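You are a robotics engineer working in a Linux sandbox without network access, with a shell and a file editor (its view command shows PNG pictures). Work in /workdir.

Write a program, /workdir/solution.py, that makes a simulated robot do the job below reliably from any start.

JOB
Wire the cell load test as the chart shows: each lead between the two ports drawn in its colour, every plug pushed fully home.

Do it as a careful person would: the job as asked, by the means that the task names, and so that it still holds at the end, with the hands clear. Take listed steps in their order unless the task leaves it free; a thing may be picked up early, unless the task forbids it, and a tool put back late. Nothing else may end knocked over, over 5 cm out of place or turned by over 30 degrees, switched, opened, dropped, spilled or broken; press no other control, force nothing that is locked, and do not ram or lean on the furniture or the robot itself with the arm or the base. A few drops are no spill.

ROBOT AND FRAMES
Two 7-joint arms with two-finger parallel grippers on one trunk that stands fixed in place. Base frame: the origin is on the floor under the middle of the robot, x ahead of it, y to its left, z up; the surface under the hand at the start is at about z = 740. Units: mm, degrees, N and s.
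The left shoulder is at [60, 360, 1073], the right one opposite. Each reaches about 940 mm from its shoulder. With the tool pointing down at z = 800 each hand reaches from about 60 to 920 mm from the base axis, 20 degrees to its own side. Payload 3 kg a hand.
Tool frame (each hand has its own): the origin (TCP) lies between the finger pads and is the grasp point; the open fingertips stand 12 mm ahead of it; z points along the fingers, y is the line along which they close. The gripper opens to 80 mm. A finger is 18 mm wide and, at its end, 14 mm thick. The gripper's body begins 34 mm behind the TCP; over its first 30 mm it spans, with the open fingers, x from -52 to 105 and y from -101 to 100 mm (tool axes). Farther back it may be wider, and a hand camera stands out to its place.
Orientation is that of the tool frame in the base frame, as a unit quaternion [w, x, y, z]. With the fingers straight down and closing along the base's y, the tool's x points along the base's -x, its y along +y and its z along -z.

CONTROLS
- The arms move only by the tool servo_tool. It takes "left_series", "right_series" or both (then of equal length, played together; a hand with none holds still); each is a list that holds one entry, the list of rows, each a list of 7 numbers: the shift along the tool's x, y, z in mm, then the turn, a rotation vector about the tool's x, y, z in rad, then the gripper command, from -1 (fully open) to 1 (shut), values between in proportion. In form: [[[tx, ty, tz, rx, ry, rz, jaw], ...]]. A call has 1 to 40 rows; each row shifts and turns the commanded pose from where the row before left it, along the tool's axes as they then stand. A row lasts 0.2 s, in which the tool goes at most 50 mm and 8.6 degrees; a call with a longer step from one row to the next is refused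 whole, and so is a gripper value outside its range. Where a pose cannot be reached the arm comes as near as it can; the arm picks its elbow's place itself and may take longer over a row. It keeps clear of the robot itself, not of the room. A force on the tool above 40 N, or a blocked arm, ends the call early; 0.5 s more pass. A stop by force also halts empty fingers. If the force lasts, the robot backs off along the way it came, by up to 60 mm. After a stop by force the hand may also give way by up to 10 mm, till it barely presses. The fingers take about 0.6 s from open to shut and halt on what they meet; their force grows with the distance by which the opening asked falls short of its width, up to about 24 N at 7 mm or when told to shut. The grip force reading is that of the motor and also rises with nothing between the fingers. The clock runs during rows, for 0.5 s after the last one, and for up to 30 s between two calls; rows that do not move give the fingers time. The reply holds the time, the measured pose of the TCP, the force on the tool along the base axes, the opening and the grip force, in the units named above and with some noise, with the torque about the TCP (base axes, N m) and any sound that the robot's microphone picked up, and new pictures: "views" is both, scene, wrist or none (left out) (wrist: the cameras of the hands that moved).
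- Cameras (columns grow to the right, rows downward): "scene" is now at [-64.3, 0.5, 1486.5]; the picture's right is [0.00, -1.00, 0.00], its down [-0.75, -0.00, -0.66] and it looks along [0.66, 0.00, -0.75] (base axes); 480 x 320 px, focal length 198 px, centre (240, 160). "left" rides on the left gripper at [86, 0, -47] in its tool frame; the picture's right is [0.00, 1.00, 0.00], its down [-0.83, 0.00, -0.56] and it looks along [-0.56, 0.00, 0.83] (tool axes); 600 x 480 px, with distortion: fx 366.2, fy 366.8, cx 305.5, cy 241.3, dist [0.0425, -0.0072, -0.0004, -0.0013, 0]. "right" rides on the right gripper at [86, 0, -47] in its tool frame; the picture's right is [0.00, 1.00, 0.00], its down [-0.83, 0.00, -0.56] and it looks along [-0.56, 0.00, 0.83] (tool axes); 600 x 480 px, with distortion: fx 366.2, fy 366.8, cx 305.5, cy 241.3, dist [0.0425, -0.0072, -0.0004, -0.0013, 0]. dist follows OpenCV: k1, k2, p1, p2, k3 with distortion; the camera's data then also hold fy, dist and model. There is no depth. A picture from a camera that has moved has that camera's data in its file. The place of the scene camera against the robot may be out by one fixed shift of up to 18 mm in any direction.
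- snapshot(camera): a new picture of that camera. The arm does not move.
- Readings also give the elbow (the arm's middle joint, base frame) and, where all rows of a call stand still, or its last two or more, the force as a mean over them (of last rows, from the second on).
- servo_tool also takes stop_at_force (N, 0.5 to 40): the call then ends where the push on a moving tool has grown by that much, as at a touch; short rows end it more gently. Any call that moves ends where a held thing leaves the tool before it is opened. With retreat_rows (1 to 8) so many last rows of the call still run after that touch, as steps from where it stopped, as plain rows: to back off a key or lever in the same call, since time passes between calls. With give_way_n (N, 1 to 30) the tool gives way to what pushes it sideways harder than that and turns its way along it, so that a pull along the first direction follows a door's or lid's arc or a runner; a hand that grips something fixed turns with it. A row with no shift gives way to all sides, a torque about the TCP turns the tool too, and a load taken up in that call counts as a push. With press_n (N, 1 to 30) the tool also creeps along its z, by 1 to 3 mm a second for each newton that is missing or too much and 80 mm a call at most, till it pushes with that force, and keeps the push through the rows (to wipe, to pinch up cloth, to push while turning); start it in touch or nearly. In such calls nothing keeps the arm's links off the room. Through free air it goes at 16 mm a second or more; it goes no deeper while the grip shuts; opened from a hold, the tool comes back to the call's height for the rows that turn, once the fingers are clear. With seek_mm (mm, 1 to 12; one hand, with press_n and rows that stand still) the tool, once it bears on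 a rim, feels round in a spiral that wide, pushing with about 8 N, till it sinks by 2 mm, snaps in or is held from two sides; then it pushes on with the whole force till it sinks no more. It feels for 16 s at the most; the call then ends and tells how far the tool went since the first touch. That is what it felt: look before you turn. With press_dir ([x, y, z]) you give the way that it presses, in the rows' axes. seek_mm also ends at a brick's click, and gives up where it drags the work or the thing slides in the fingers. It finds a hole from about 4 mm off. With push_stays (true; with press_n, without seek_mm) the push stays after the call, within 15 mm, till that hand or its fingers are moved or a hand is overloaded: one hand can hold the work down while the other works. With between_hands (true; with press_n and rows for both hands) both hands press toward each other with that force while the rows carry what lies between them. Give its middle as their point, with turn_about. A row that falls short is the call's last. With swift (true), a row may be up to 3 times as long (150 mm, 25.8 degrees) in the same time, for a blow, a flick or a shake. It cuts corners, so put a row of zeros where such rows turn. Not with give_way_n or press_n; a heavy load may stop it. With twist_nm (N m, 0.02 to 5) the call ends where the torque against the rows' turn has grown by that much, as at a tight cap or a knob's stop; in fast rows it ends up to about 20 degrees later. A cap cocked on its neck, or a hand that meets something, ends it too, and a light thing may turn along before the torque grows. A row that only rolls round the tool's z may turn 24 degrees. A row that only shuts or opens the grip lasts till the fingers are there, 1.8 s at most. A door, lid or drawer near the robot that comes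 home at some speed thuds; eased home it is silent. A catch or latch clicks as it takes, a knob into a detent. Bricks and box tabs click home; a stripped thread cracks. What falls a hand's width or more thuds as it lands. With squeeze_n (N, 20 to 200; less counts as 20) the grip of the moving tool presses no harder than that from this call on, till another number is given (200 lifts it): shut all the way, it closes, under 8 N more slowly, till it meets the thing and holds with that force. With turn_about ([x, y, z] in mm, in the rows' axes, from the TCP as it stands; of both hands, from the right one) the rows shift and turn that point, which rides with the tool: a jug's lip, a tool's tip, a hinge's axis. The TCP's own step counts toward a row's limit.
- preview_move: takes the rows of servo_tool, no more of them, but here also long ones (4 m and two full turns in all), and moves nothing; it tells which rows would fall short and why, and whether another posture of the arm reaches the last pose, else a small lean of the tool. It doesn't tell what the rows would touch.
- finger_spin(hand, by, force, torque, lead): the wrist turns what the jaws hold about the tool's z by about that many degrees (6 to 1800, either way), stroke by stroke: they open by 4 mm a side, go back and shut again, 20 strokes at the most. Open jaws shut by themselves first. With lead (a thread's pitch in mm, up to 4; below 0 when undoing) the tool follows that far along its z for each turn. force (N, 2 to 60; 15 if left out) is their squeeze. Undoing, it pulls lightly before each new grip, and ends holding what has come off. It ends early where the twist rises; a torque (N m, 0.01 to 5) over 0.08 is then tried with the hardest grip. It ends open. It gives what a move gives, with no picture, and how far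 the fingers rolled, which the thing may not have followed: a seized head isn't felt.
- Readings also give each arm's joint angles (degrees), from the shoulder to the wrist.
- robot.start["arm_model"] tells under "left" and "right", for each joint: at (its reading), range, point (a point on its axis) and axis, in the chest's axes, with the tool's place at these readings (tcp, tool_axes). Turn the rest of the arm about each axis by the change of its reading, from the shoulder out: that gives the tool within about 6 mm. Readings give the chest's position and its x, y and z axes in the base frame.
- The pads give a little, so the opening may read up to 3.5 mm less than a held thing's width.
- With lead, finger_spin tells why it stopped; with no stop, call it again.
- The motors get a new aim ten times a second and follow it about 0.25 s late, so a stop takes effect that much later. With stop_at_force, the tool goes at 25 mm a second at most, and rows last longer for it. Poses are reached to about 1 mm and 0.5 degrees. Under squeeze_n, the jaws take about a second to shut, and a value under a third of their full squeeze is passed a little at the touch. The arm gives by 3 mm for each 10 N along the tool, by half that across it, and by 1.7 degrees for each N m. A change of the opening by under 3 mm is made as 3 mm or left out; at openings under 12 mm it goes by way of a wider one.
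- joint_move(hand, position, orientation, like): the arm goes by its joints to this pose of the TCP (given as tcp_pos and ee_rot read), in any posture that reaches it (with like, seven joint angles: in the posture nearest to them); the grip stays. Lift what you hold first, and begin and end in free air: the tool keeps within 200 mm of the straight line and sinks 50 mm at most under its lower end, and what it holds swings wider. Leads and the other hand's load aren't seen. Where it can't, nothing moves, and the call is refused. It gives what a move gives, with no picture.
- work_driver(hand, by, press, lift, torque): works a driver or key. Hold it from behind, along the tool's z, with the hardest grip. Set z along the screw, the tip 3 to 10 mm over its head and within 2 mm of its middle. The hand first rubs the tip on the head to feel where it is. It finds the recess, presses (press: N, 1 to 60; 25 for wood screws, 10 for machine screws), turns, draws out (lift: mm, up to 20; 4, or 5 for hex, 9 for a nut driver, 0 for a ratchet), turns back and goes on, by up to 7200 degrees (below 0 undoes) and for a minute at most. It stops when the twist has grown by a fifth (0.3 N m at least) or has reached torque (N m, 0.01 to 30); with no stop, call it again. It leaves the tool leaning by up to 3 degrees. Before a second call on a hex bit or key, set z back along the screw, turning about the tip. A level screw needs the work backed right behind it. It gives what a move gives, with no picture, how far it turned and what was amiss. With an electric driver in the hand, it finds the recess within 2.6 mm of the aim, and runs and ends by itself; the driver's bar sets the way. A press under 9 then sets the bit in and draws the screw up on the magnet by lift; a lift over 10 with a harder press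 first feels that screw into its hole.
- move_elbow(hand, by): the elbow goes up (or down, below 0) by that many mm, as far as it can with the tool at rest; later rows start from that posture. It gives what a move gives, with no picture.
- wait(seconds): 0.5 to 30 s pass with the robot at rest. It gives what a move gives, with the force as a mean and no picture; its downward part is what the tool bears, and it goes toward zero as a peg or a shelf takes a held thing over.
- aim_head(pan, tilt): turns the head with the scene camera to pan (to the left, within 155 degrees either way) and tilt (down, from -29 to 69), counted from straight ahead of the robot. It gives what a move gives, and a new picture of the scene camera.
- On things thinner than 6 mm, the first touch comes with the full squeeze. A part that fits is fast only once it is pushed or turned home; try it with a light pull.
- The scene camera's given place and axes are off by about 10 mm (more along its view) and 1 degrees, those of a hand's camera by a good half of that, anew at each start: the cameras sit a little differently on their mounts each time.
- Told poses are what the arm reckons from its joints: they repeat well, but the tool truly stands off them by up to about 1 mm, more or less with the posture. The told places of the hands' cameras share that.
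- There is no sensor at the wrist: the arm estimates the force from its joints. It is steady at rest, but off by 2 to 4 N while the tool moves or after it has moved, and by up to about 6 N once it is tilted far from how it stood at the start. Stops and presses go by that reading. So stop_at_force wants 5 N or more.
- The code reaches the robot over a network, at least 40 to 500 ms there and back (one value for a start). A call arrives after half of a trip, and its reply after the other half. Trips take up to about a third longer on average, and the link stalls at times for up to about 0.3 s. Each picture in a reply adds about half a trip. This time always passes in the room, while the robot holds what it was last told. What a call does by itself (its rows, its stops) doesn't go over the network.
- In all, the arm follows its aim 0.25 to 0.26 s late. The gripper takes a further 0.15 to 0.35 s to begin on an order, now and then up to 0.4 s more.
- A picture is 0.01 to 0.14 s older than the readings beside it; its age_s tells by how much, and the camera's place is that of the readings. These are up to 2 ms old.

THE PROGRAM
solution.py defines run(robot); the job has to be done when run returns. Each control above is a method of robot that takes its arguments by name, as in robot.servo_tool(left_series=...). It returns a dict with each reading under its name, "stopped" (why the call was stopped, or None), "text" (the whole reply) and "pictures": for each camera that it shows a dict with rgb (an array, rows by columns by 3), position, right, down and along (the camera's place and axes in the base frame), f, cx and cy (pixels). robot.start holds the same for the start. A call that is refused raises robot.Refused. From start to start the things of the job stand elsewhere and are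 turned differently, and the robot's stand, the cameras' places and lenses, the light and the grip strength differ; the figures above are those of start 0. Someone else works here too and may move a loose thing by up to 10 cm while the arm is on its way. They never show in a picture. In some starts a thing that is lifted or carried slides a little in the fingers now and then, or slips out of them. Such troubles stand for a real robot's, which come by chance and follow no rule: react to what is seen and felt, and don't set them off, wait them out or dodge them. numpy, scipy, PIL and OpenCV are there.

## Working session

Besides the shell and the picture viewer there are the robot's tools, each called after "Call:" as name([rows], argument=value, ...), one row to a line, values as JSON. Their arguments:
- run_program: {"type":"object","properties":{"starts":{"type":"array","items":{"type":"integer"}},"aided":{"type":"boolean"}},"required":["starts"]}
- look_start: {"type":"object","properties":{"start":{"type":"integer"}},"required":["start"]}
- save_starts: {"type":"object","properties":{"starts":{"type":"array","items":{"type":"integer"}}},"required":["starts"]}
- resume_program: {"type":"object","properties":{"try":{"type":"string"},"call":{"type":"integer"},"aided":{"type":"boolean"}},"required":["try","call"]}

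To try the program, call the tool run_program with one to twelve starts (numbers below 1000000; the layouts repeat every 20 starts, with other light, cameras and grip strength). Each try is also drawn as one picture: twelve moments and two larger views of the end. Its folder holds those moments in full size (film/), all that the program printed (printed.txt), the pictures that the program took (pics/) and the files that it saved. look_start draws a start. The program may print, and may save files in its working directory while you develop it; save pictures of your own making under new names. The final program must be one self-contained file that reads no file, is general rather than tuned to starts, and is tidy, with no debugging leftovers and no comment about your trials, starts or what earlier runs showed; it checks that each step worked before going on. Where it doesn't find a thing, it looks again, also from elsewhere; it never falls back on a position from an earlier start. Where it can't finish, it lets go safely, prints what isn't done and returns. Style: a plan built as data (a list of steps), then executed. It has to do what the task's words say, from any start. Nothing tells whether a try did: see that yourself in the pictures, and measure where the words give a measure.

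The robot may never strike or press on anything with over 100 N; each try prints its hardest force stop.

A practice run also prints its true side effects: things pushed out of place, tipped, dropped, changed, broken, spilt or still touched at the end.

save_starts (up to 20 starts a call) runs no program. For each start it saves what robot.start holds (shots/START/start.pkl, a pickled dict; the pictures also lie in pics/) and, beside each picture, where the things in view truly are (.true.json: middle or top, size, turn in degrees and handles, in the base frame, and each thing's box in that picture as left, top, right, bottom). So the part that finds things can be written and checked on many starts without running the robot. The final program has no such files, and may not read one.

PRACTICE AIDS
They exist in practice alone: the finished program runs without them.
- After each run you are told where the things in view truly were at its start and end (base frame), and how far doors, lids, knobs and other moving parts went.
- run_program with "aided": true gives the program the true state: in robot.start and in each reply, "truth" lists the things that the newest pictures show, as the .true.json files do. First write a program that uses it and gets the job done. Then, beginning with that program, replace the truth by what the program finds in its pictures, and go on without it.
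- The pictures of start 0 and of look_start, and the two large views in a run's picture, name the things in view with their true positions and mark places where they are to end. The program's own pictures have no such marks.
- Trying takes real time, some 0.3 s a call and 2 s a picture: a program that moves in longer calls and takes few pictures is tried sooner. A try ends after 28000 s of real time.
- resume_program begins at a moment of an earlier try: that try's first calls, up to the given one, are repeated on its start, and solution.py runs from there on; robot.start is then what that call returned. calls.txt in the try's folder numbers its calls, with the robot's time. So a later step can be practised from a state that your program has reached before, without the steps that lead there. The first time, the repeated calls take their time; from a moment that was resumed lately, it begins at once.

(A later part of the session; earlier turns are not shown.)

View /workdir/view/w.png

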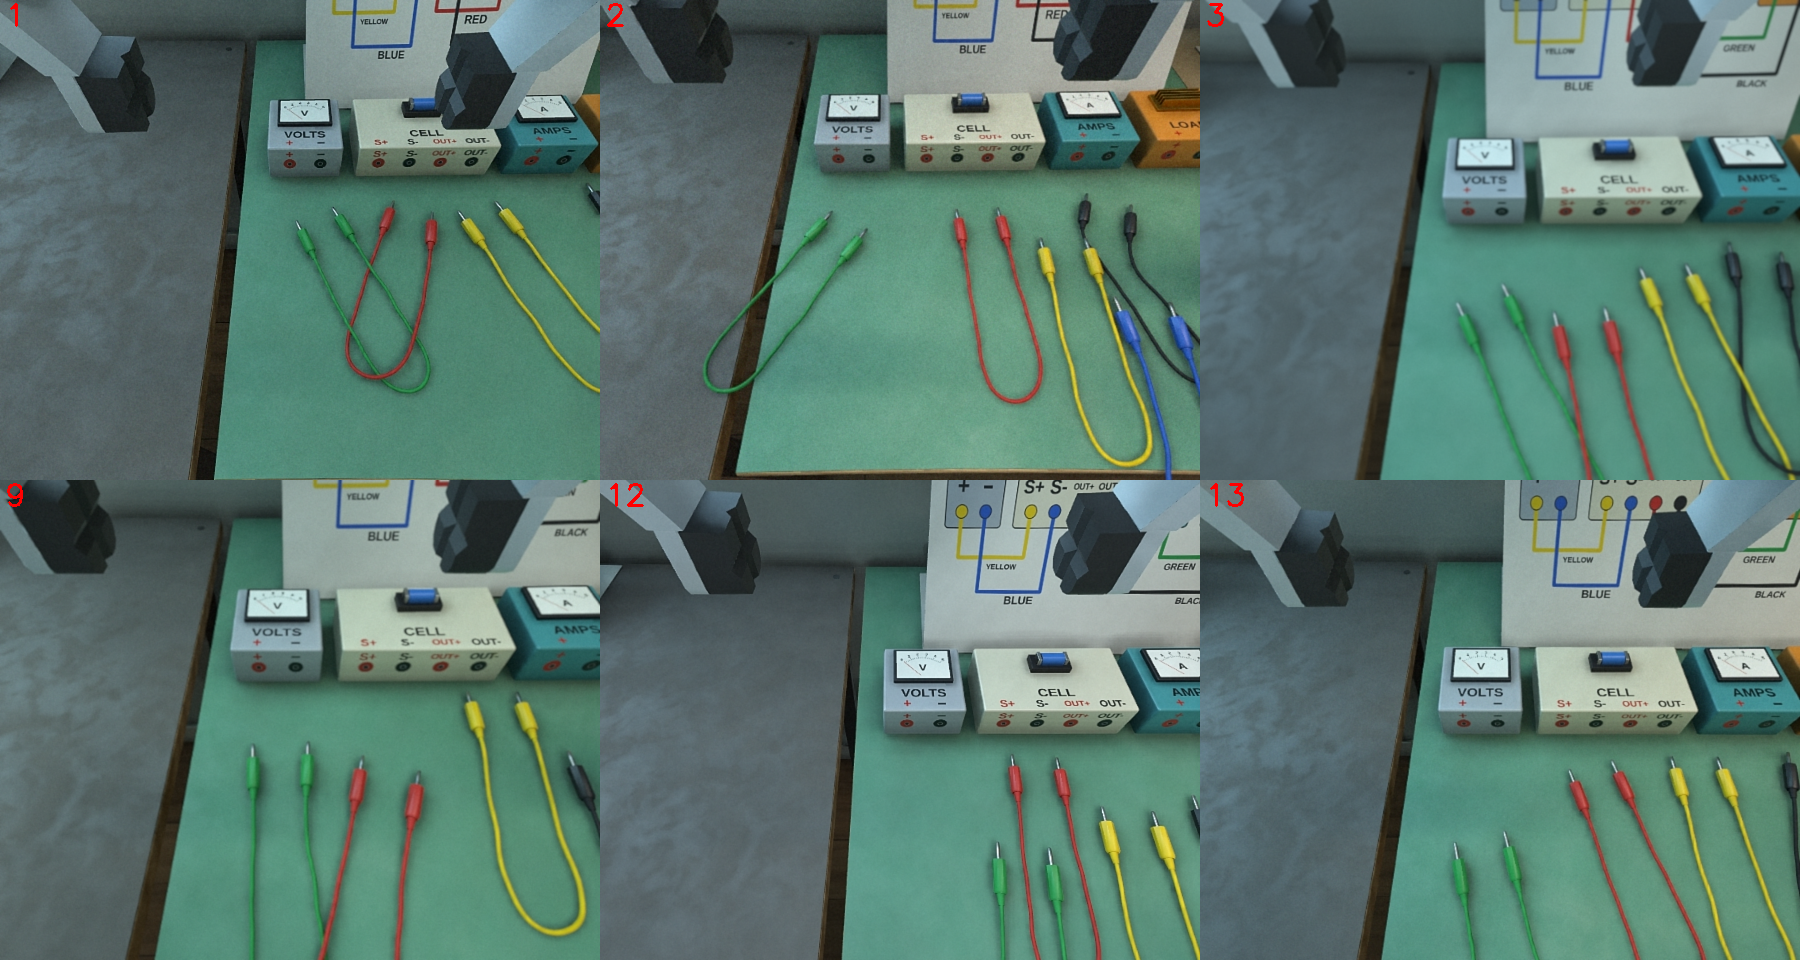

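```bash
cd /workdir; python3 -c "
import pickle, numpy as np
from scipy.spatial.transform import Rotation as Ro
np.set_printoptions(precision=3,suppress=True,linewidth=200)
for s in range(20):
    d=pickle.load(open(f'shots/{s}/start.pkl','rb'))
    o=[]
    for h in ('left','right'):
        c=d['pictures'][h]; q=d[h+'_ee_rot']; R=Ro.from_quat([*q[1:],q[0]]).as_matrix()
        a=R.T@c['along']
        o.append(f\"{R.T@(c['position']-d[h+'_tcp_pos'])} ang {np.degrees(np.arctan2(-a[0],a[2])):.1f} {a[1]:.3f} f {c['f']} {c['cx']} {c['cy']} {c['dist'][:2]}\")
    print(s,*o)
"
cat > lib0.py <<'EOF'
import numpy as np, pickle
from scipy.spatial.transform import Rotation as Ro
DOWN=np.array([[-1.,0,0],[0,1,0],[0,0,-1]])
def rot(yaw=0,tilt=0,roll=0):
    """tilt>0: fingers point forward"""
    return Ro.from_euler('ZYX',[yaw,-tilt,roll],degrees=True).as_matrix()@DOWN
class Bot:
    def __init__(s,robot):
        s.r=robot; s.last=robot.start; s.jaw={'left':-1.,'right':-1.}; s.log=[]
    def pose(s,h):
        q=s.last[h+'_ee_rot']
        return np.array(s.last[h+'_tcp_pos'],float), Ro.from_quat([*q[1:],q[0]]).as_matrix()
    def rows(s,h,way,step=45,ang=8,jaw=None):
        p,R=s.pose(h); out=[]
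        if jaw is not None: s.jaw[h]=jaw
        for p1,R1 in way:
            p1=np.array(p1,float)
            rv=Ro.from_matrix(R.T@R1).as_rotvec()
            n=int(max(1,np.ceil(np.linalg.norm(p1-p)/step),np.ceil(np.degrees(np.linalg.norm(rv))/ang)))
            for i in range(n):
                out.append([*(R.T@(p1-p)/n),*(rv/n),s.jaw[h]]); R=R@Ro.from_rotvec(rv/n).as_matrix()
            p=p1
        return [[float(v) for v in r] for r in out]
    def call(s,name,**k):
        s.last=getattr(s.r,name)(**k); s.log.append(s.last); return s.last
    def go(s,h,*way,step=45,ang=8,jaw=None,still=0,**k):
        rows=s.rows(h,way,step,ang,jaw)+[[0,0,0,0,0,0,s.jaw[h]]]*still
        r=s.call('servo_tool',**{h+'_series':[rows]},**k)
        p,R=s.pose(h)
        print(h,'t',r['time_s'],'err',np.round(p-way[-1][0],1),np.round(np.degrees(Ro.from_matrix(R@way[-1][1].T).as_rotvec()),2),'F',r[h+'_contact_force'],'w',r[h+'_grip_width'],r[h+'_grip_force'],r['stopped'])
        return r
    def save(s,name='log.pkl'):
        pickle.dump(s.log,open(name,'wb'))
EOF
cat lib0.py > solution.py; cat >> solution.py <<'EOF'
def run(robot):
    b=Bot(robot)
    b.go('right',([450,-400,1050],rot()))
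    b.go('left',([560,100,1000],rot()),views='wrist')
    b.go('left',([620,100,900],rot(0,30)),views='wrist')
    b.go('left',([700,20,950],rot(0,50)),views='wrist')
    b.go('left',([680,150,850],rot(0,20)),views='wrist')
    b.go('left',([680,50,830],rot(0,25)),views='wrist')
    b.go('left',([680,-70,830],rot(0,25)),views='wrist')
    b.go('left',([680,-170,830],rot(0,25)),views='wrist')
    b.go('left',([680,100,850],rot(30,15)),views='wrist')
    b.go('left',([680,100,850],rot(-30,15)),views='wrist')
    b.go('left',([644,133,800],rot(4,0)),views='wrist',jaw=0.2)
    b.go('right',([600,-30,830],rot(90,20)),views='both')
    print(b.last['text'])
    b.save()
EOF
```

```text
0 [ 86.    0.2 -46. ] ang 34.2 0.001 f 366.2 305.5 241.3 [ 0.043 -0.007] [ 85.6   0.5 -46.9] ang 34.2 0.001 f 366.2 305.5 241.3 [ 0.043 -0.007]
1 [ 85.593   0.071 -46.529] ang 34.2 -0.002 f 366.2 305.5 241.3 [ 0.043 -0.007] [ 86.1   0.1 -46.9] ang 34.2 -0.001 f 366.2 305.5 241.3 [ 0.043 -0.007]
2 [ 85.9     0.172 -46.3  ] ang 34.2 -0.001 f 366.2 305.5 241.3 [ 0.043 -0.007] [ 86.1     0.194 -47.2  ] ang 34.2 -0.001 f 366.2 305.5 241.3 [ 0.043 -0.007]
3 [ 86.007   0.2   -46.472] ang 34.1 0.001 f 366.2 305.5 241.3 [ 0.043 -0.007] [ 86.094   0.    -46.928] ang 34.2 0.002 f 366.2 305.5 241.3 [ 0.043 -0.007]
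4 [ 86.    0.1 -46.4] ang 34.1 -0.000 f 366.2 305.5 241.3 [ 0.043 -0.007] [ 86.   -0.1 -47.1] ang 34.0 0.000 f 366.2 305.5 241.3 [ 0.043 -0.007]
5 [ 85.792   0.071 -46.129] ang 34.2 0.001 f 366.2 305.5 241.3 [ 0.043 -0.007] [ 85.6   0.1 -46.9] ang 34.2 0.001 f 366.2 305.5 241.3 [ 0.043 -0.007]
6 [ 86.092  -0.028 -46.028] ang 34.3 0.000 f 366.2 305.5 241.3 [ 0.043 -0.007] [ 85.7     0.271 -46.9  ] ang 34.2 -0.001 f 366.2 305.5 241.3 [ 0.043 -0.007]
7 [ 85.992   0.372 -46.228] ang 34.2 -0.000 f 366.2 305.5 241.3 [ 0.043 -0.007] [ 85.606   0.4   -47.171] ang 34.2 0.000 f 366.2 305.5 241.3 [ 0.043 -0.007]
8 [ 86.1    -0.108 -46.   ] ang 34.3 -0.001 f 366.2 305.5 241.3 [ 0.043 -0.007] [ 86.1   0.  -46.9] ang 34.2 -0.000 f 366.2 305.5 241.3 [ 0.043 -0.007]
9 [ 86.   -0.5 -45.9] ang 34.2 0.001 f 366.2 305.5 241.3 [ 0.043 -0.007] [ 85.9     0.072 -46.8  ] ang 34.2 -0.001 f 366.2 305.5 241.3 [ 0.043 -0.007]
10 [ 86.      0.064 -46.1  ] ang 34.2 -0.000 f 366.2 305.5 241.3 [ 0.043 -0.007] [ 85.999   0.372 -47.1  ] ang 34.1 -0.001 f 366.2 305.5 241.3 [ 0.043 -0.007]
11 [ 85.8  -0.3 -46.1] ang 34.3 0.000 f 366.2 305.5 241.3 [ 0.043 -0.007] [ 85.7     0.071 -47.   ] ang 34.3 -0.001 f 366.2 305.5 241.3 [ 0.043 -0.007]
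12 [ 85.701  -0.429 -46.2  ] ang 34.3 -0.000 f 366.2 305.5 241.3 [ 0.043 -0.007] [ 85.607  -0.329 -47.071] ang 34.3 -0.000 f 366.2 305.5 241.3 [ 0.043 -0.007]
13 [ 85.9     0.072 -45.8  ] ang 34.3 0.001 f 366.2 305.5 241.3 [ 0.043 -0.007] [ 85.699   0.343 -46.7  ] ang 34.3 -0.000 f 366.2 305.5 241.3 [ 0.043 -0.007]
14 [ 86.1   0.2 -46.3] ang 34.2 -0.001 f 366.2 305.5 241.3 [ 0.043 -0.007] [ 85.6   0.1 -46.9] ang 34.2 -0.001 f 366.2 305.5 241.3 [ 0.043 -0.007]
15 [ 85.907  -0.172 -46.272] ang 34.1 -0.001 f 366.2 305.5 241.3 [ 0.043 -0.007] [ 85.794   0.1   -46.829] ang 34.2 -0.002 f 366.2 305.5 241.3 [ 0.043 -0.007]
16 [ 85.4     0.271 -46.   ] ang 34.3 -0.000 f 366.2 305.5 241.3 [ 0.043 -0.007] [ 85.7   0.1 -47. ] ang 34.3 0.001 f 366.2 305.5 241.3 [ 0.043 -0.007]
17 [ 85.7   0.  -46.3] ang 34.3 0.002 f 366.2 305.5 241.3 [ 0.043 -0.007] [ 85.6  -0.1 -47.2] ang 34.3 0.002 f 366.2 305.5 241.3 [ 0.043 -0.007]
18 [ 86.     -0.028 -46.1  ] ang 34.3 0.000 f 366.2 305.5 241.3 [ 0.043 -0.007] [ 86.     -0.128 -47.   ] ang 34.2 -0.001 f 366.2 305.5 241.3 [ 0.043 -0.007]
19 [ 85.5  -0.1 -46.2] ang 34.2 0.001 f 366.2 305.5 241.3 [ 0.043 -0.007] [ 86.106  -0.006 -47.172] ang 34.2 -0.000 f 366.2 305.5 241.3 [ 0.043 -0.007]
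```

Call:
run_program(starts=[0], aided=true)

```text
start 0: the program ran to its end; ended at 20 s after 12 calls; force stops 0; side effects: none; picture: runs/003_start0/film.png
truly, at the start (base frame, mm): yellow test lead middle [491.0, -36.0, 743.0]; yellow test plug middle [598.0, 27.0, 746.0], turned -72.0 degrees; yellow test plug middle [614.0, -23.0, 746.0], turned -72.0 degrees; blue test lead middle [412.0, -198.0, 743.0]; blue test plug middle [530.0, -154.0, 746.0], turned -84.0 degrees; blue test plug middle [532.0, -207.0, 746.0], turned -76.0 degrees; red test lead middle [526.0, 98.0, 743.0]; red test plug middle [644.0, 133.0, 746.0], turned -86.0 degrees; red test plug middle [648.0, 81.0, 746.0], turned -86.0 degrees; green test lead middle [479.0, 206.0, 743.0]; green test plug middle [585.0, 268.0, 746.0], turned -72.0 degrees; green test plug middle [602.0, 219.0, 746.0], turned -72.0 degrees; black test lead middle [488.0, -168.0, 743.0]; black test plug middle [596.0, -108.0, 746.0], turned -73.0 degrees; black test plug middle [611.0, -158.0, 746.0], turned -73.0 degrees; dipole lid middle [642.0, -355.0, 746.0], turned -82.0 degrees
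truly, at the end (base frame, mm): yellow test lead middle [491.0, -36.0, 743.0]; yellow test plug middle [598.0, 27.0, 746.0], turned -72.0 degrees; yellow test plug middle [614.0, -23.0, 746.0], turned -72.0 degrees; blue test lead middle [412.0, -198.0, 743.0]; red test lead middle [526.0, 98.0, 743.0]; red test plug middle [644.0, 133.0, 746.0], turned -86.0 degrees; red test plug middle [648.0, 81.0, 746.0], turned -86.0 degrees; green test lead middle [479.0, 206.0, 743.0]; green test plug middle [585.0, 268.0, 746.0], turned -72.0 degrees; green test plug middle [602.0, 219.0, 746.0], turned -72.0 degrees; black test lead middle [488.0, -168.0, 743.0]; wiring chart middle [959.0, 31.0, 873.0], turned -92.0 degrees; dipole lid middle [642.0, -355.0, 746.0], turned -82.0 degrees; orange director element middle [537.0, -356.0, 753.0], turned -87.0 degrees; green director element middle [537.0, -417.0, 753.0], turned -94.0 degrees
right t 1.6 err [-0.5  0.5 -0.3] [ 0.11 -0.23  0.11] F [1.3, -1.1, 0.8] w 80.0 0.0 None
left t 3.0 err [-0.4 -0.6  0. ] [0.23 0.11 0.11] F [1.0, 2.2, -1.1] w 80.0 0.1 None
left t 4.5 err [0.8 0.2 0.8] [-0.39 -0.13  0.13] F [-0.4, -1.4, -1.2] w 80.0 0.2 None
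left t 5.8 err [-1.1  0.  -0.2] [ 0.05  0.2  -0.1 ] F [-1.3, -2.2, -0.1] w 80.0 0.1 None
left t 7.2 err [ 1.  -0.8  0.9] [-0.15 -0.04 -0.49] F [0.1, -3.0, -1.1] w 80.0 0.2 None
left t 8.4 err [ 0.7  0.8 -1.3] [ 0.6  -0.07  0.48] F [-0.1, -0.6, -2.2] w 80.0 0.1 None
left t 9.8 err [ 0.2 -0.4  0.7] [-0.14 -0.07  0.09] F [-0.4, 0.4, -0.7] w 80.0 0.1 None
left t 11.0 err [-0.5  0.6  0.9] [-0.14 -0.07  0.09] F [-1.0, -0.4, -1.0] w 80.0 0.0 None
left t 13.0 err [ 1.2 -0.6 -0.3] [-0.21 -0.28 -0.34] F [-0.7, -0.4, -0.4] w 80.0 0.0 None
left t 15.3 err [ 0.2 -0.3 -0.3] [ 0.36  0.37 -0.38] F [0.6, -1.1, -2.6] w 80.0 0.2 None
left t 16.9 err [-0.1  0.6  0.6] [-0.23 -0.12  0.59] F [0.8, 1.0, -0.3] w 31.8 0.2 None
right t 19.9 err [ 0.1 -0.3  0.7] [-0.13  0.33 -0.02] F [-0.1, 0.4, 1.2] w 80.0 0.1 None
time_s: 19.9
left_tcp_pos: [643.8, 133.1, 800.8]
left_ee_rot: [0.001, -0.038, 0.999, -0.001]
left_contact_force: [1.4, 0.4, -1.2]
left_torque: [0.02, 0.03, -0.14]
left_grip_width: 31.8
left_grip_force: 0.1
left_joint angles: [2.6, 38.4, 18.9, 108.8, -19.9, 35.9, 38.4]
left_elbow: [315.9, 321.0, 1272.0]
right_tcp_pos: [600.1, -30.3, 830.7]
right_ee_rot: [0.12, -0.696, 0.697, 0.124]
right_contact_force: [-0.1, 0.4, 1.2]
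right_torque: [0.12, -0.03, -0.09]
right_grip_width: 80.0
right_grip_force: 0.1
right_joint angles: [17.2, 32.8, 13.1, 114.5, 24.5, 26.3, -83.7]
right_elbow: [281.9, -271.9, 1294.9]
right joints allow a turn about the tool's z of: [220.0, -180.0]
chest position: [-0.1, -0.2, 1073.0]
chest axes: [[1.0, 0.0, 0.0001], [0.0, 1.0, 0.0001], [-0.0001, -0.0001, 1.0]]
head pan, tilt: [0.3, 49.0]
```

```bash
cd /workdir; ls runs/003_start0 runs/003_start0/pics | head -70; cat runs/003_start0/calls.txt | cut -c1-200 | head -5; cat > mont.py <<'EOF'
import sys,cv2,numpy as np
def mont(files,out,cols=3,scale=1.0,flip=True):
    ims=[]
    for f in files:
        im=cv2.imread(f)
        if flip and 'scene' not in f: im=im[::-1,::-1].copy()
        im=cv2.resize(im,(int(600*scale),int(480*scale)),interpolation=cv2.INTER_AREA if scale<1 else cv2.INTER_CUBIC)
        cv2.putText(im,f.split('/')[-1][:-4],(5,18),0,0.6,(0,0,255),2)
        ims.append(im)
    while len(ims)%cols: ims.append(np.zeros_like(ims[0]))
    cv2.imwrite(out,np.vstack([np.hstack(ims[i:i+cols]) for i in range(0,len(ims),cols)]))
if __name__=='__main__':
    mont(sys.argv[3:],'view/m.png',int(sys.argv[1]),float(sys.argv[2]))
EOF
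python3 mont.py 3 1 $(ls runs/003_start0/pics/*_left.png | sed -n '3,8p')
```

```text
runs/003_start0:
calls.txt
film
film.png
log.pkl
pics
printed.txt
solution.py

runs/003_start0/pics:
000_left.json
000_left.png
000_right.json
000_right.png
000_scene.json
000_scene.png
002_left.json
002_left.png
003_left.json
003_left.png
004_left.json
004_left.png
006_left.json
006_left.png
007_left.json
007_left.png
008_left.json
008_left.png
009_left.json
009_left.png
011_left.json
011_left.png
012_left.json
012_left.png
013_left.json
013_left.png
015_right.json
015_right.png
015_scene.json
015_scene.png
1 1.6 s servo_tool
2 3.0 s servo_tool
3 4.5 s servo_tool
4 5.8 s servo_tool
5 7.2 s servo_tool
```

View /workdir/view/m.png

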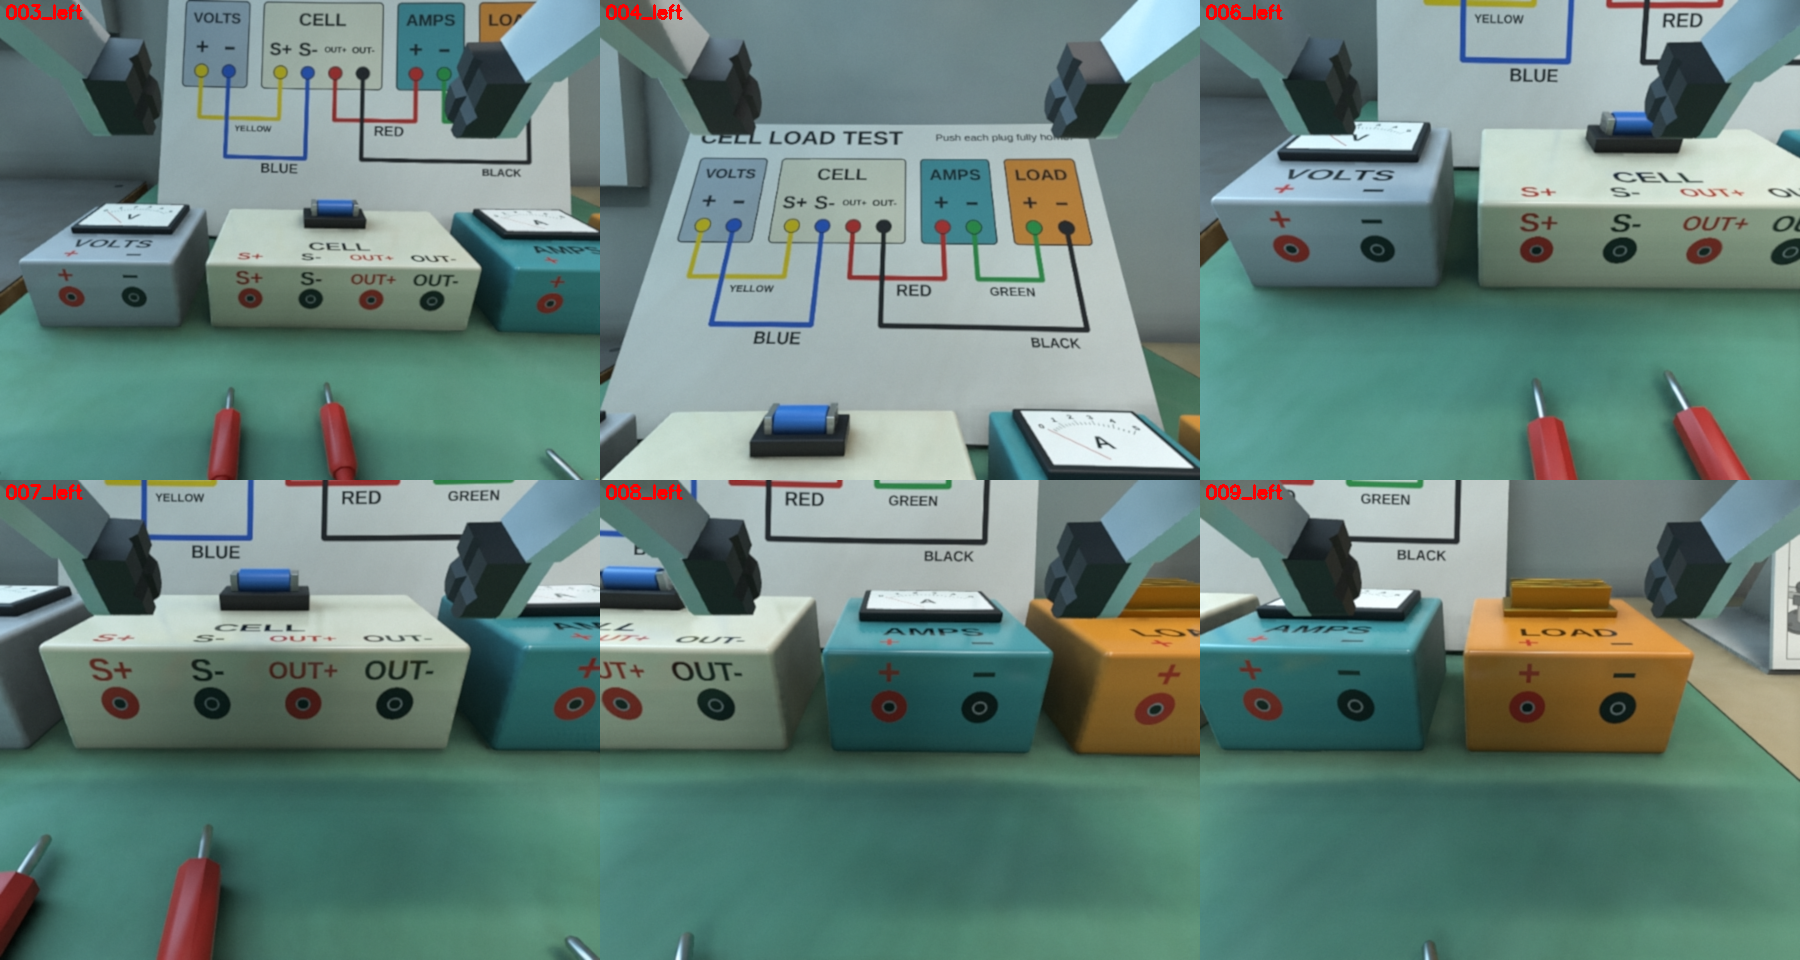

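```bash
cd /workdir; python3 mont.py 3 1 runs/003_start0/pics/{002_left,013_left,015_right}.png; python3 -c "
import pickle,json
L=pickle.load(open('runs/003_start0/log.pkl','rb'))
print(L[3].keys()); print([t for t in L[3]['truth'] if 'test' not in t['name']]); print([t for t in L[10]['truth']])
"
```

```text
dict_keys(['stopped', 'text', 'time_s', 'left_tcp_pos', 'left_ee_rot', 'left_contact_force', 'left_torque', 'left_grip_width', 'left_grip_force', 'left_joint angles', 'left_elbow', 'right_tcp_pos', 'right_ee_rot', 'right_contact_force', 'right_torque', 'right_grip_width', 'right_grip_force', 'right_joint angles', 'right_elbow', "left joints allow a turn about the tool's z of", 'chest position', 'chest axes', 'head pan, tilt', 'truth', 'pictures'])
[{'name': 'wiring chart', 'centre': [959.0, 31.0, 873.0], 'size': [420.0, 193.0, 265.0], 'yaw': -92.0, 'tilt': 0, 'foot_top_z': [740.0, 1005.0]}, {'name': 'green director element', 'centre': [537.0, -417.0, 753.0], 'size': [20.0, 97.0, 25.0], 'yaw': -94.0, 'tilt': 0, 'foot_top_z': [740.0, 765.0]}, {'name': 'orange director element', 'centre': [537.0, -356.0, 753.0], 'size': [20.0, 103.0, 25.0], 'yaw': -87.0, 'tilt': 0, 'foot_top_z': [740.0, 765.0]}, {'name': 'black dipole element', 'centre': [537.0, -479.0, 757.0], 'size': [32.0, 119.0, 34.0], 'yaw': -88.0, 'tilt': 0, 'foot_top_z': [740.0, 774.0]}, {'name': 'purple director element', 'centre': [537.0, -540.0, 753.0], 'size': [20.0, 91.0, 25.0], 'yaw': -92.0, 'tilt': 0, 'foot_top_z': [740.0, 765.0]}, {'name': 'aerial boom', 'centre': [435.0, -566.0, 747.0], 'size': [401.0, 16.0, 15.0], 'yaw': -90.0, 'tilt': 0, 'foot_top_z': [740.0, 755.0]}]
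[{'name': 'yellow test lead', 'centre': [491.0, -36.0, 743.0], 'corners': [[415.0, -45.0, 742.0], [428.0, -77.0, 742.0], [585.0, -32.0, 746.0], [569.0, 17.0, 746.0]], 'top_z': 746.0}, {'name': 'yellow test plug', 'centre': [614.0, -23.0, 746.0], 'size': [12.0, 12.0, 49.0], 'yaw': -72.0, 'tilt': 90, 'foot_top_z': [740.0, 752.0]}, {'name': 'blue test lead', 'centre': [412.0, -198.0, 743.0], 'corners': [[344.0, -185.0, 740.0], [348.0, -230.0, 740.0], [503.0, -214.0, 746.0], [499.0, -157.0, 746.0]], 'top_z': 746.0}, {'name': 'blue test plug', 'centre': [530.0, -154.0, 746.0], 'size': [12.0, 12.0, 49.0], 'yaw': -84.0, 'tilt': 90, 'foot_top_z': [740.0, 752.0]}, {'name': 'blue test plug', 'centre': [532.0, -207.0, 746.0], 'size': [12.0, 12.0, 49.0], 'yaw': -76.0, 'tilt': 90, 'foot_top_z': [740.0, 752.0]}, {'name': 'red test lead', 'centre': [526.0, 98.0, 743.0], 'corners': [[452.0, 111.0, 742.0], [458.0, 76.0, 742.0], [618.0, 79.0, 746.0], [614.0, 131.0, 746.0]], 'top_z': 746.0}, {'name': 'red test plug', 'centre': [644.0, 133.0, 746.0], 'size': [12.0, 12.0, 49.0], 'yaw': -86.0, 'tilt': 90, 'foot_top_z': [740.0, 752.0]}, {'name': 'red test plug', 'centre': [648.0, 81.0, 746.0], 'size': [12.0, 12.0, 49.0], 'yaw': -86.0, 'tilt': 90, 'foot_top_z': [740.0, 752.0]}, {'name': 'green test lead', 'centre': [479.0, 206.0, 743.0], 'corners': [[406.0, 200.0, 742.0], [417.0, 166.0, 742.0], [573.0, 209.0, 746.0], [556.0, 259.0, 746.0]], 'top_z': 746.0}, {'name': 'green test plug', 'centre': [602.0, 219.0, 746.0], 'size': [12.0, 12.0, 49.0], 'yaw': -72.0, 'tilt': 90, 'foot_top_z': [740.0, 752.0]}, {'name': 'black test lead', 'centre': [488.0, -168.0, 743.0], 'corners': [[415.0, -172.0, 742.0], [425.0, -206.0, 742.0], [582.0, -166.0, 746.0], [567.0, -117.0, 746.0]], 'top_z': 746.0}, {'name':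 'black test plug', 'centre': [596.0, -108.0, 746.0], 'size': [12.0, 12.0, 49.0], 'yaw': -73.0, 'tilt': 90, 'foot_top_z': [740.0, 752.0]}, {'name': 'black test plug', 'centre': [611.0, -158.0, 746.0], 'size': [12.0, 12.0, 49.0], 'yaw': -73.0, 'tilt': 90, 'foot_top_z': [740.0, 752.0]}, {'name': 'green director element', 'centre': [537.0, -417.0, 753.0], 'size': [20.0, 97.0, 25.0], 'yaw': -94.0, 'tilt': 0, 'foot_top_z': [740.0, 765.0]}, {'name': 'orange director element', 'centre': [537.0, -356.0, 753.0], 'size': [20.0, 103.0, 25.0], 'yaw': -87.0, 'tilt': 0, 'foot_top_z': [740.0, 765.0]}, {'name': 'black dipole element', 'centre': [537.0, -479.0, 757.0], 'size': [32.0, 119.0, 34.0], 'yaw': -88.0, 'tilt': 0, 'foot_top_z': [740.0, 774.0]}]
```

View /workdir/view/m.png

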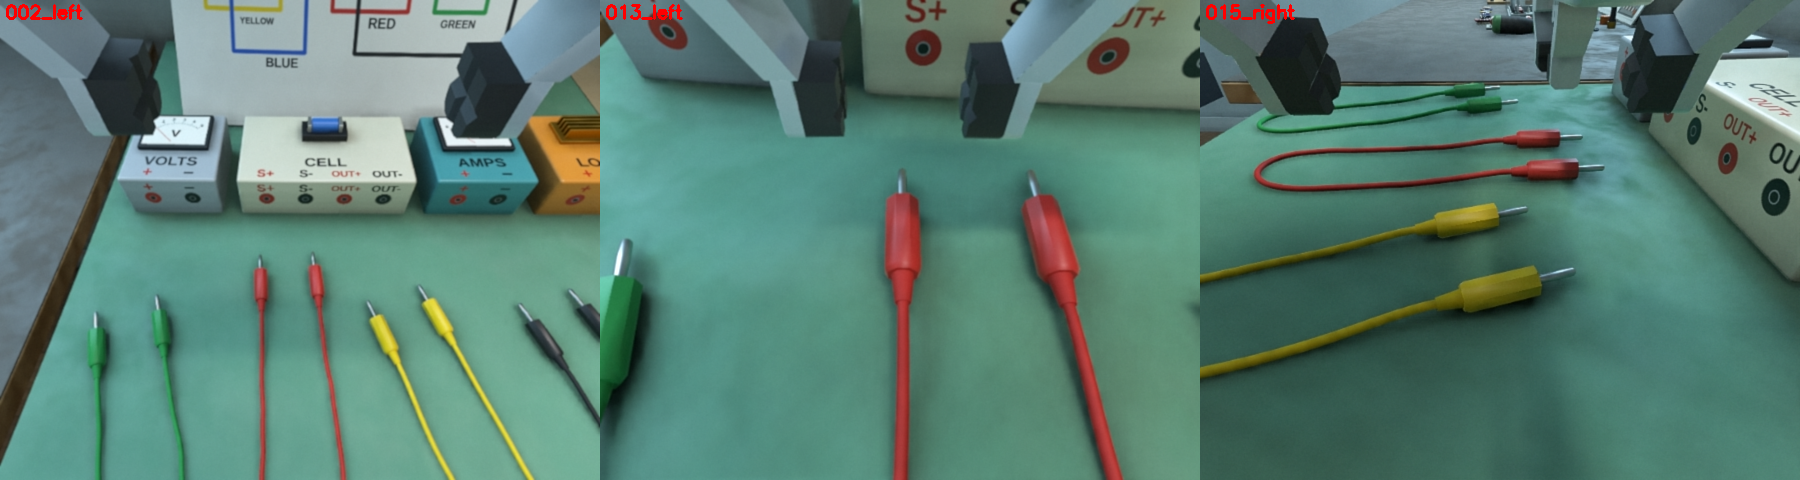

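```bash
cd /workdir; cat > camx.py <<'EOF'
import numpy as np, cv2
from scipy.spatial.transform import Rotation as Ro
class Cam:
    def __init__(s,pic,corr=None):
        s.rgb=pic['rgb']; s.p=np.array(pic['position'],float)
        R=np.array([pic['right'],pic['down'],pic['along']],float).T
        u,_,v=np.linalg.svd(R); s.R=u@v
        if corr is not None:
            s.p=s.p+s.R@corr[:3]; s.R=s.R@Ro.from_rotvec(corr[3:6]).as_matrix()
        s.K=np.array([[pic['f'],0,pic['cx']],[0,pic.get('fy',pic['f']),pic['cy']],[0,0,1.]]); s.d=np.array(pic.get('dist',np.zeros(5)),float)
    def proj(s,P):
        q=(np.asarray(P,float)-s.p)@s.R
        x=q[...,0]/q[...,2]; y=q[...,1]/q[...,2]; r=x*x+y*y; k1,k2,p1,p2,k3=s.d
        f=1+r*(k1+r*(k2+r*k3))
        return np.stack([s.K[0,0]*(x*f+2*p1*x*y+p2*(r+2*x*x))+s.K[0,2], s.K[1,1]*(y*f+p1*(r+2*y*y)+2*p2*x*y)+s.K[1,2]],-1)
    def ray(s,uv):
        n=cv2.undistortPoints(np.asarray(uv,float).reshape(-1,1,2),s.K,s.d).reshape(-1,2)
        return np.c_[n,np.ones(len(n))]@s.R.T
    def sample(s,P):
        uv=s.proj(P).astype(np.float32)
        return cv2.remap(s.rgb,uv[...,0],uv[...,1],cv2.INTER_CUBIC)
EOF
cat > t1.py <<'EOF'
import pickle,numpy as np,cv2
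from camx import *
from scipy.optimize import least_squares
np.set_printoptions(precision=2,suppress=True,linewidth=200)
L=pickle.load(open('runs/003_start0/log.pkl','rb'))
def un(u,v): return (599-u,479-v)
obs={2:{0:(71,297),1:(134,297),2:(250,298),3:(310,299),4:(371,300),5:(431,300),6:(550,303)},
1:{0:(153,197),1:(192,197),2:(266,198),3:(305,198),4:(344,198),5:(383,199),6:(458,199),7:(497,199)},
4:{0:(91,248),1:(177,249),2:(336,250),3:(419,251),4:(503,252)},
5:{2:(120,223),3:(211,223),4:(303,224),5:(394,224),6:(573,225)},
6:{5:(115,224),6:(289,227),7:(379,228),8:(554,229)},
7:{6:(62,224),7:(155,225),8:(327,227),9:(417,228)}}
P=np.zeros((10,3))
for k in range(10):
    A=np.zeros((3,3));b=np.zeros(3)
    for i,o in obs.items():
        if k in o:
            c=Cam(L[i]['pictures']['left']); d=c.ray(un(*o[k]))[0]; d/=np.linalg.norm(d); M=np.eye(3)-np.outer(d,d); A+=M;b+=M@c.p
    if k<9: P[k]=np.linalg.solve(A,b)
P[9]=P[8]+P[7]-P[6]
print(P)
# refine by radial symmetry in the rectified plane
n=np.array([P[9,0]-P[0,0],P[9,1]-P[0,1],0]); n/=np.linalg.norm(n); up=np.array([0,0,1.])
g=np.arange(-12,12.01,.2); U,V=np.meshgrid(g,g)
O=[];tiles=[]
for i in [1,2,4,5,6,7,8,9,10]:
    c=Cam(L[i]['pictures']['left']); row=[]
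    for k in range(10):
        uv=c.proj(P[k])
        im=c.sample(P[k]+U[...,None]*n-V[...,None]*up)
        row.append(im)
    tiles.append(np.hstack(row))
cv2.imwrite('view/m.png',np.vstack(tiles)[...,::-1])
pickle.dump(P,open('P0.pkl','wb'))
EOF
python3 t1.py
```

```text
[[ 718.02  242.07  760.79]
 [ 716.77  202.34  761.66]
 [ 720.72  128.25  757.99]
 [ 720.23   88.88  758.  ]
 [ 720.7    49.17  757.18]
 [ 721.68    8.92  756.95]
 [ 723.02  -67.3   755.74]
 [ 721.01 -107.42  756.72]
 [ 725.33 -184.21  755.73]
 [ 723.32 -224.33  756.71]]
```

View /workdir/view/m.png

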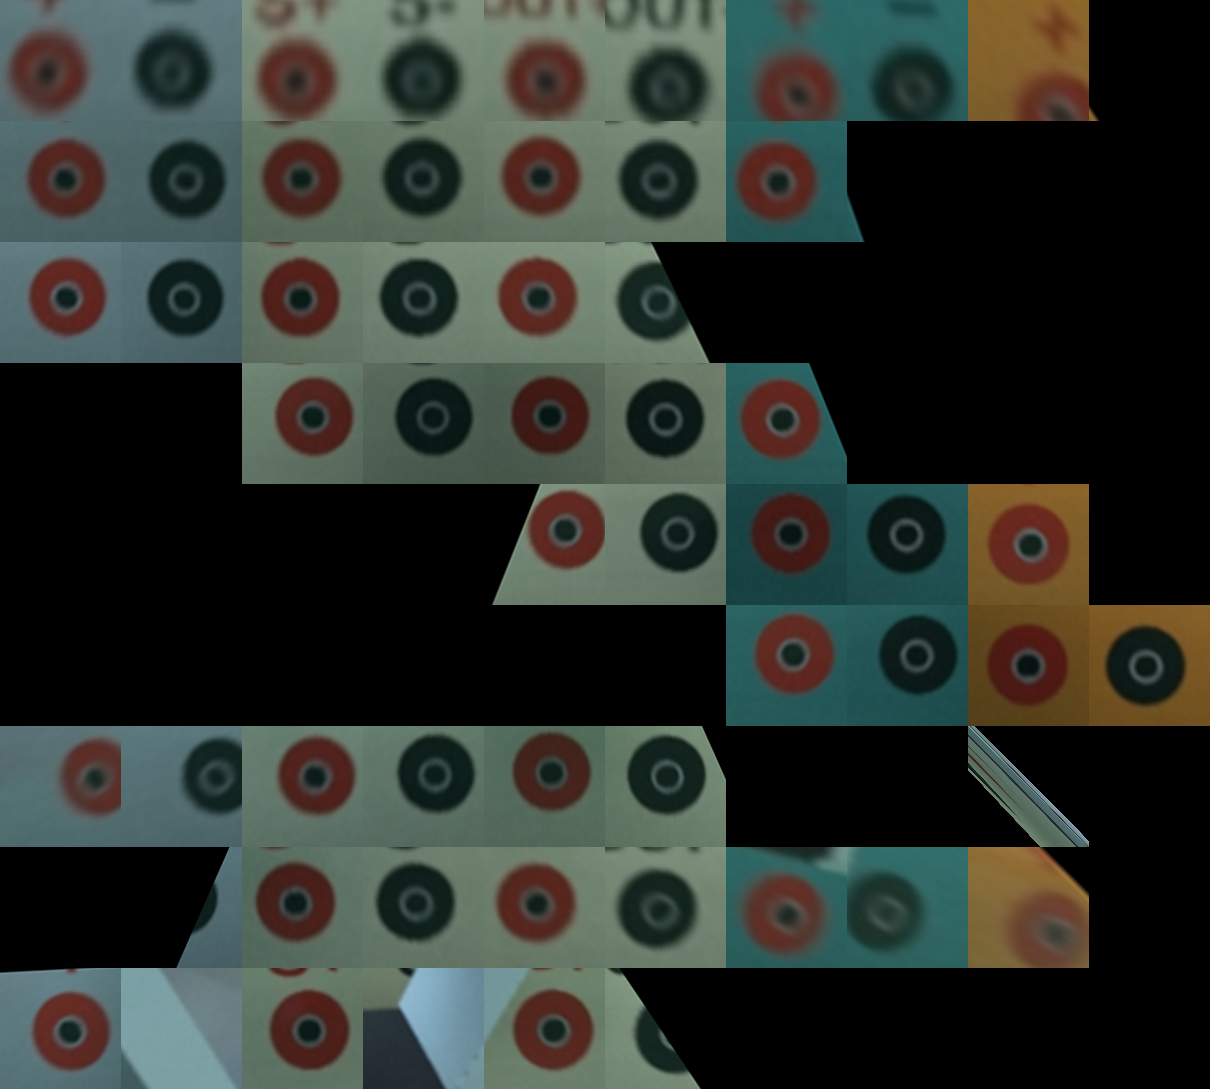

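```bash
cd /workdir; cat > t2.py <<'EOF'
import pickle,numpy as np,cv2
from camx import *
from scipy.optimize import least_squares
from scipy.ndimage import map_coordinates
np.set_printoptions(precision=2,suppress=True,linewidth=200)
L=pickle.load(open('runs/003_start0/log.pkl','rb')); P=pickle.load(open('P0.pkl','rb'))
n=np.array([P[9,0]-P[0,0],P[9,1]-P[0,1],0]); n/=np.linalg.norm(n); up=np.array([0,0,1.])
def ring(c,p):
    th=np.linspace(0,2*np.pi,48,endpoint=False); r=np.arange(4.8,11.6,.2)
    d=np.cos(th)[:,None]*n+np.sin(th)[:,None]*up
    for it in range(5):
        pts=p+d[:,None]*r[None,:,None]
        uv=c.proj(pts)
        if uv.min()<1 or uv[...,0].max()>598 or uv[...,1].max()>478: return None
        im=cv2.GaussianBlur(c.sample(pts).astype(np.float32),(9,1),2)
        g=np.linalg.norm(np.gradient(im,axis=1),axis=2)
        k=np.clip(g.argmax(1),1,len(r)-2); i=np.arange(len(th))
        a,b_,cc=g[i,k-1],g[i,k],g[i,k+1]
        rr=r[k]+.2*np.clip(.5*(a-cc)/(a-2*b_+cc-1e-6),-1,1)
        A=np.c_[np.cos(th),np.sin(th),np.ones(len(th))]; w=np.ones(len(th))
        for _ in range(8):
            x=np.linalg.lstsq(A*w[:,None],rr*w,rcond=None)[0]; e=rr-A@x; w=1/np.sqrt(1+(e/.2)**2)
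        p=p+x[0]*n+x[1]*up
    return p,x[2],np.mean(abs(e)<.3)
O=[]
for i in [1,2,4,5,6,7,8,9,10]:
    c=Cam(L[i]['pictures']['left'])
    for k in range(10):
        if (P[k]-c.p)@c.R[:,2]<40: continue
        r=ring(c,P[k])
        if r and r[2]>.8 and 7.4<r[1]<8.6: O.append((i,k,c.proj(r[0]),r[1]))
print(len(O),np.mean([o[3] for o in O]))
def res(x):
    corr=x[:6]*[1,1,1,.01,.01,.01]; Q=x[6:].reshape(10,3); out=[]
    cams={i:Cam(L[i]['pictures']['left'],corr) for i in set(o[0] for o in O)}
    for i,k,uv,_ in O: out+=list(cams[i].proj(Q[k])-uv)
    return np.r_[out,x[:3]/20,x[3:6]/4, (Q[9]-Q[8]-Q[7]+Q[6])*.05]
s=least_squares(res,np.r_[np.zeros(6),P.ravel()])
print(s.x[:6],np.std(s.fun)); Q=s.x[6:].reshape(10,3); print(Q); print(np.linalg.norm(np.diff(Q,axis=0),axis=1))
print(np.sqrt(np.diag(np.linalg.inv(s.jac.T@s.jac)))[:12]*np.std(s.fun))
e=s.fun[:2*len(O)].reshape(-1,2)
for i in [1,2,4,5,6,7,8,9,10]: print(i,np.array([e[j] for j,o in enumerate(O) if o[0]==i]).T.round(1).tolist())
pickle.dump((s.x[:6]*[1,1,1,.01,.01,.01],Q),open('cal0.pkl','wb'))
for l in L:
    if 'left' in l.get('pictures',{}):
        c=Cam(l['pictures']['left']); q=l['left_ee_rot']; R=Ro.from_quat([*q[1:],q[0]]).as_matrix()
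        print(R.T@(c.p-l['left_tcp_pos']), Ro.from_matrix(R.T@c.R).as_euler('ZYX',degrees=True), l['pictures']['left']['age_s'])
EOF
python3 t2.py
```

```text
37 7.786201225763336
[ 3.39  4.78 -3.28 -1.27 -0.81 -0.65] 0.28413151232395906
[[ 725.92  246.73  763.87]
 [ 724.35  205.75  764.99]
 [ 725.14  130.    764.46]
 [ 725.23   90.12  764.37]
 [ 724.94   50.14  764.62]
 [ 725.45   10.03  764.29]
 [ 725.38  -65.94  764.24]
 [ 725.36 -106.07  764.27]
 [ 724.99 -181.81  764.43]
 [ 724.84 -221.85  764.16]]
[41.02 75.75 39.88 39.98 40.12 75.97 40.13 75.74 40.04]
[0.19 0.32 0.21 0.07 0.06 0.04 2.82 1.9  2.13 0.9  0.4  0.72]
1 [[0.2, 0.2], [0.0, 0.4]]
2 [[0.0, 0.1, -0.2, -0.0, -0.1, -0.1, -0.1], [-0.0, 0.0, 0.2, 0.1, 0.2, 0.2, 0.2]]
4 [[-0.0, -0.2, -0.3, -0.0, -0.4], [0.0, -0.1, 0.1, 0.1, 0.1]]
5 [[0.3, 0.3, 0.2, -0.1], [0.2, 0.1, 0.4, 0.3]]
6 [[0.1, 0.1, 0.2, 0.0], [-0.6, -0.6, -0.6, -0.7]]
7 [[-0.1, -0.1, -0.0, -0.0], [0.6, 0.7, 0.7, 0.0]]
8 [[-0.4, -0.3, -0.4], [-0.2, -0.3, -0.4]]
9 [[-0.1, 0.1, -0.3, 0.0, -0.1, -0.2], [-0.0, -0.2, -0.1, -0.0, -0.2, -0.2]]
10 [[0.6, 0.9], [-0.1, 0.0]]
[ 85.79   0.36 -45.83] [ 89.96  -0.03 -34.17] 0.025
[ 86.5    0.25 -46.39] [ 89.96   0.06 -34.18] 0.039
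[ 87.09   0.   -46.2 ] [ 89.97   0.08 -34.2 ] 0.037
[ 86.51   0.03 -45.92] [ 89.89  -0.05 -34.19] 0.022
[ 86.51  -0.02 -45.66] [ 89.98   0.05 -34.23] 0.019
[ 86.47   0.04 -45.97] [ 89.96   0.05 -34.22] 0.02
[ 86.5    0.24 -45.66] [ 89.99   0.03 -34.17] 0.028
[ 86.31   0.19 -46.03] [ 89.98   0.11 -34.19] 0.046
[ 86.15   0.04 -46.03] [ 89.86   0.   -34.23] 0.045
[ 85.89  -0.11 -45.76] [ 89.9    0.07 -34.12] 0.043
```

```bash
cd /workdir; cat > t3.py <<'EOF'
import pickle,numpy as np,cv2
from camx import *
np.set_printoptions(precision=1,suppress=True,linewidth=200)
L=pickle.load(open('runs/003_start0/log.pkl','rb')); corr,Q=pickle.load(open('cal0.pkl','rb'))
def un(u,v): return (599-u,479-v)
def tri(o):
    A=np.zeros((3,3));b=np.zeros(3)
    for i,uv in o.items():
        c=Cam(L[i]['pictures']['left'],corr); d=c.ray(un(*uv))[0]; d/=np.linalg.norm(d); M=np.eye(3)-np.outer(d,d); A+=M;b+=M@c.p
    return np.linalg.solve(A,b)
print('cell box top right',tri({5:(468,165),6:(190,167),2:(480,265)}))
print('cell box back right',tri({5:(401,116),6:(217,119)}))
print('cell box bottom right',tri({5:(450,267),6:(185,270)}))
print('amp bezel front left',tri({6:(260,135),7:(60,131)}))
print('load sink front top left',tri({6:(548,108),7:(311,108)}))
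print('cell holder front left',tri({5:(220,115),3:(150,442),2:(303,218)}))
print('cell top',tri({5:(238,89),3:(176,405),2:(315,200)}))
# plug geometry
c=Cam(L[10]['pictures']['left'],corr)
for nm,uv in dict(tip=(302,168),front=(302,196),back=(302,272),sleeve=(303,302)).items():
    for z in (746,752):
        d=c.ray(un(*uv))[0]; print(nm,z,c.p+d*(z-c.p[2])/d[2])
EOF
python3 t3.py
cat lib0.py > solution.py; cat >> solution.py <<'EOF'
def show(r):
    print([(t['name'][:3],t['centre'],t['yaw']+90,t['tilt']) for t in r.get('truth',[]) if 'red test plug' in t['name']])
def run(robot):
    b=Bot(robot)
    b.go('right',([500,-250,1000],rot()))
    g=np.array([648,81,746.])-9*np.array([np.cos(np.radians(4)),np.sin(np.radians(4)),0])
    b.go('left',([*g[:2],800],rot(4,0)),jaw=0.3)
    r=b.go('left',([*g[:2],754],rot(4,0)),step=15,views='wrist',still=2); show(r)
    r=b.go('left',([*g[:2],754],rot(4,0)),jaw=1,still=4,views='wrist'); show(r)
    r=b.go('left',([*g[:2],790],rot(4,0)),step=15,views='wrist'); show(r)
    r=b.go('left',([682,50.1,772.4],rot(0,0)),step=15,views='wrist',still=2); show(r)
    r=b.go('right',([660,-130,810],rot(90,25)),views='both'); show(r)
    for i in range(7):
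        p,R=b.pose('left')
        r=b.go('left',([p[0]+5,50.1,772.4],rot(0,0)),step=2,views='both',still=2,stop_at_force=15); show(r)
        if r['stopped']: print(r['text'])
    robot.snapshot(camera='right')
    r=b.call('servo_tool',left_series=[[[0,0,0,0,0,0,1]]*5],press_n=18,press_dir=[-1,0,0],seek_mm=3,views='both'); show(r); print(r['text'])
    robot.snapshot(camera='right')
    p,R=b.pose('left')
    r=b.go('left',(p,R),jaw=.45,still=3)
    r=b.go('left',(p+[0,0,60],R),step=20,views='both'); show(r)
    robot.snapshot(camera='right')
    b.save()
EOF
```

```text
cell box top right [737.6 -22.  786. ]
cell box back right [835.8 -16.7 786.4]
cell box bottom right [723.2 -17.8 742.4]
amp bezel front left [767.8 -51.  793.5]
load sink front top left [ 744.8 -174.   811. ]
cell holder front left [783.3  93.9 798.1]
cell top [796.6  84.9 808.9]
tip 746 [668.3 134.5 746. ]
tip 752 [662.2 134.2 752. ]
front 746 [653.3 133.4 746. ]
front 752 [648.  133.3 752. ]
back 746 [620.2 131.1 746. ]
back 752 [616.8 131.1 752. ]
sleeve 746 [609.5 130.1 746. ]
sleeve 752 [606.7 130.1 752. ]
```

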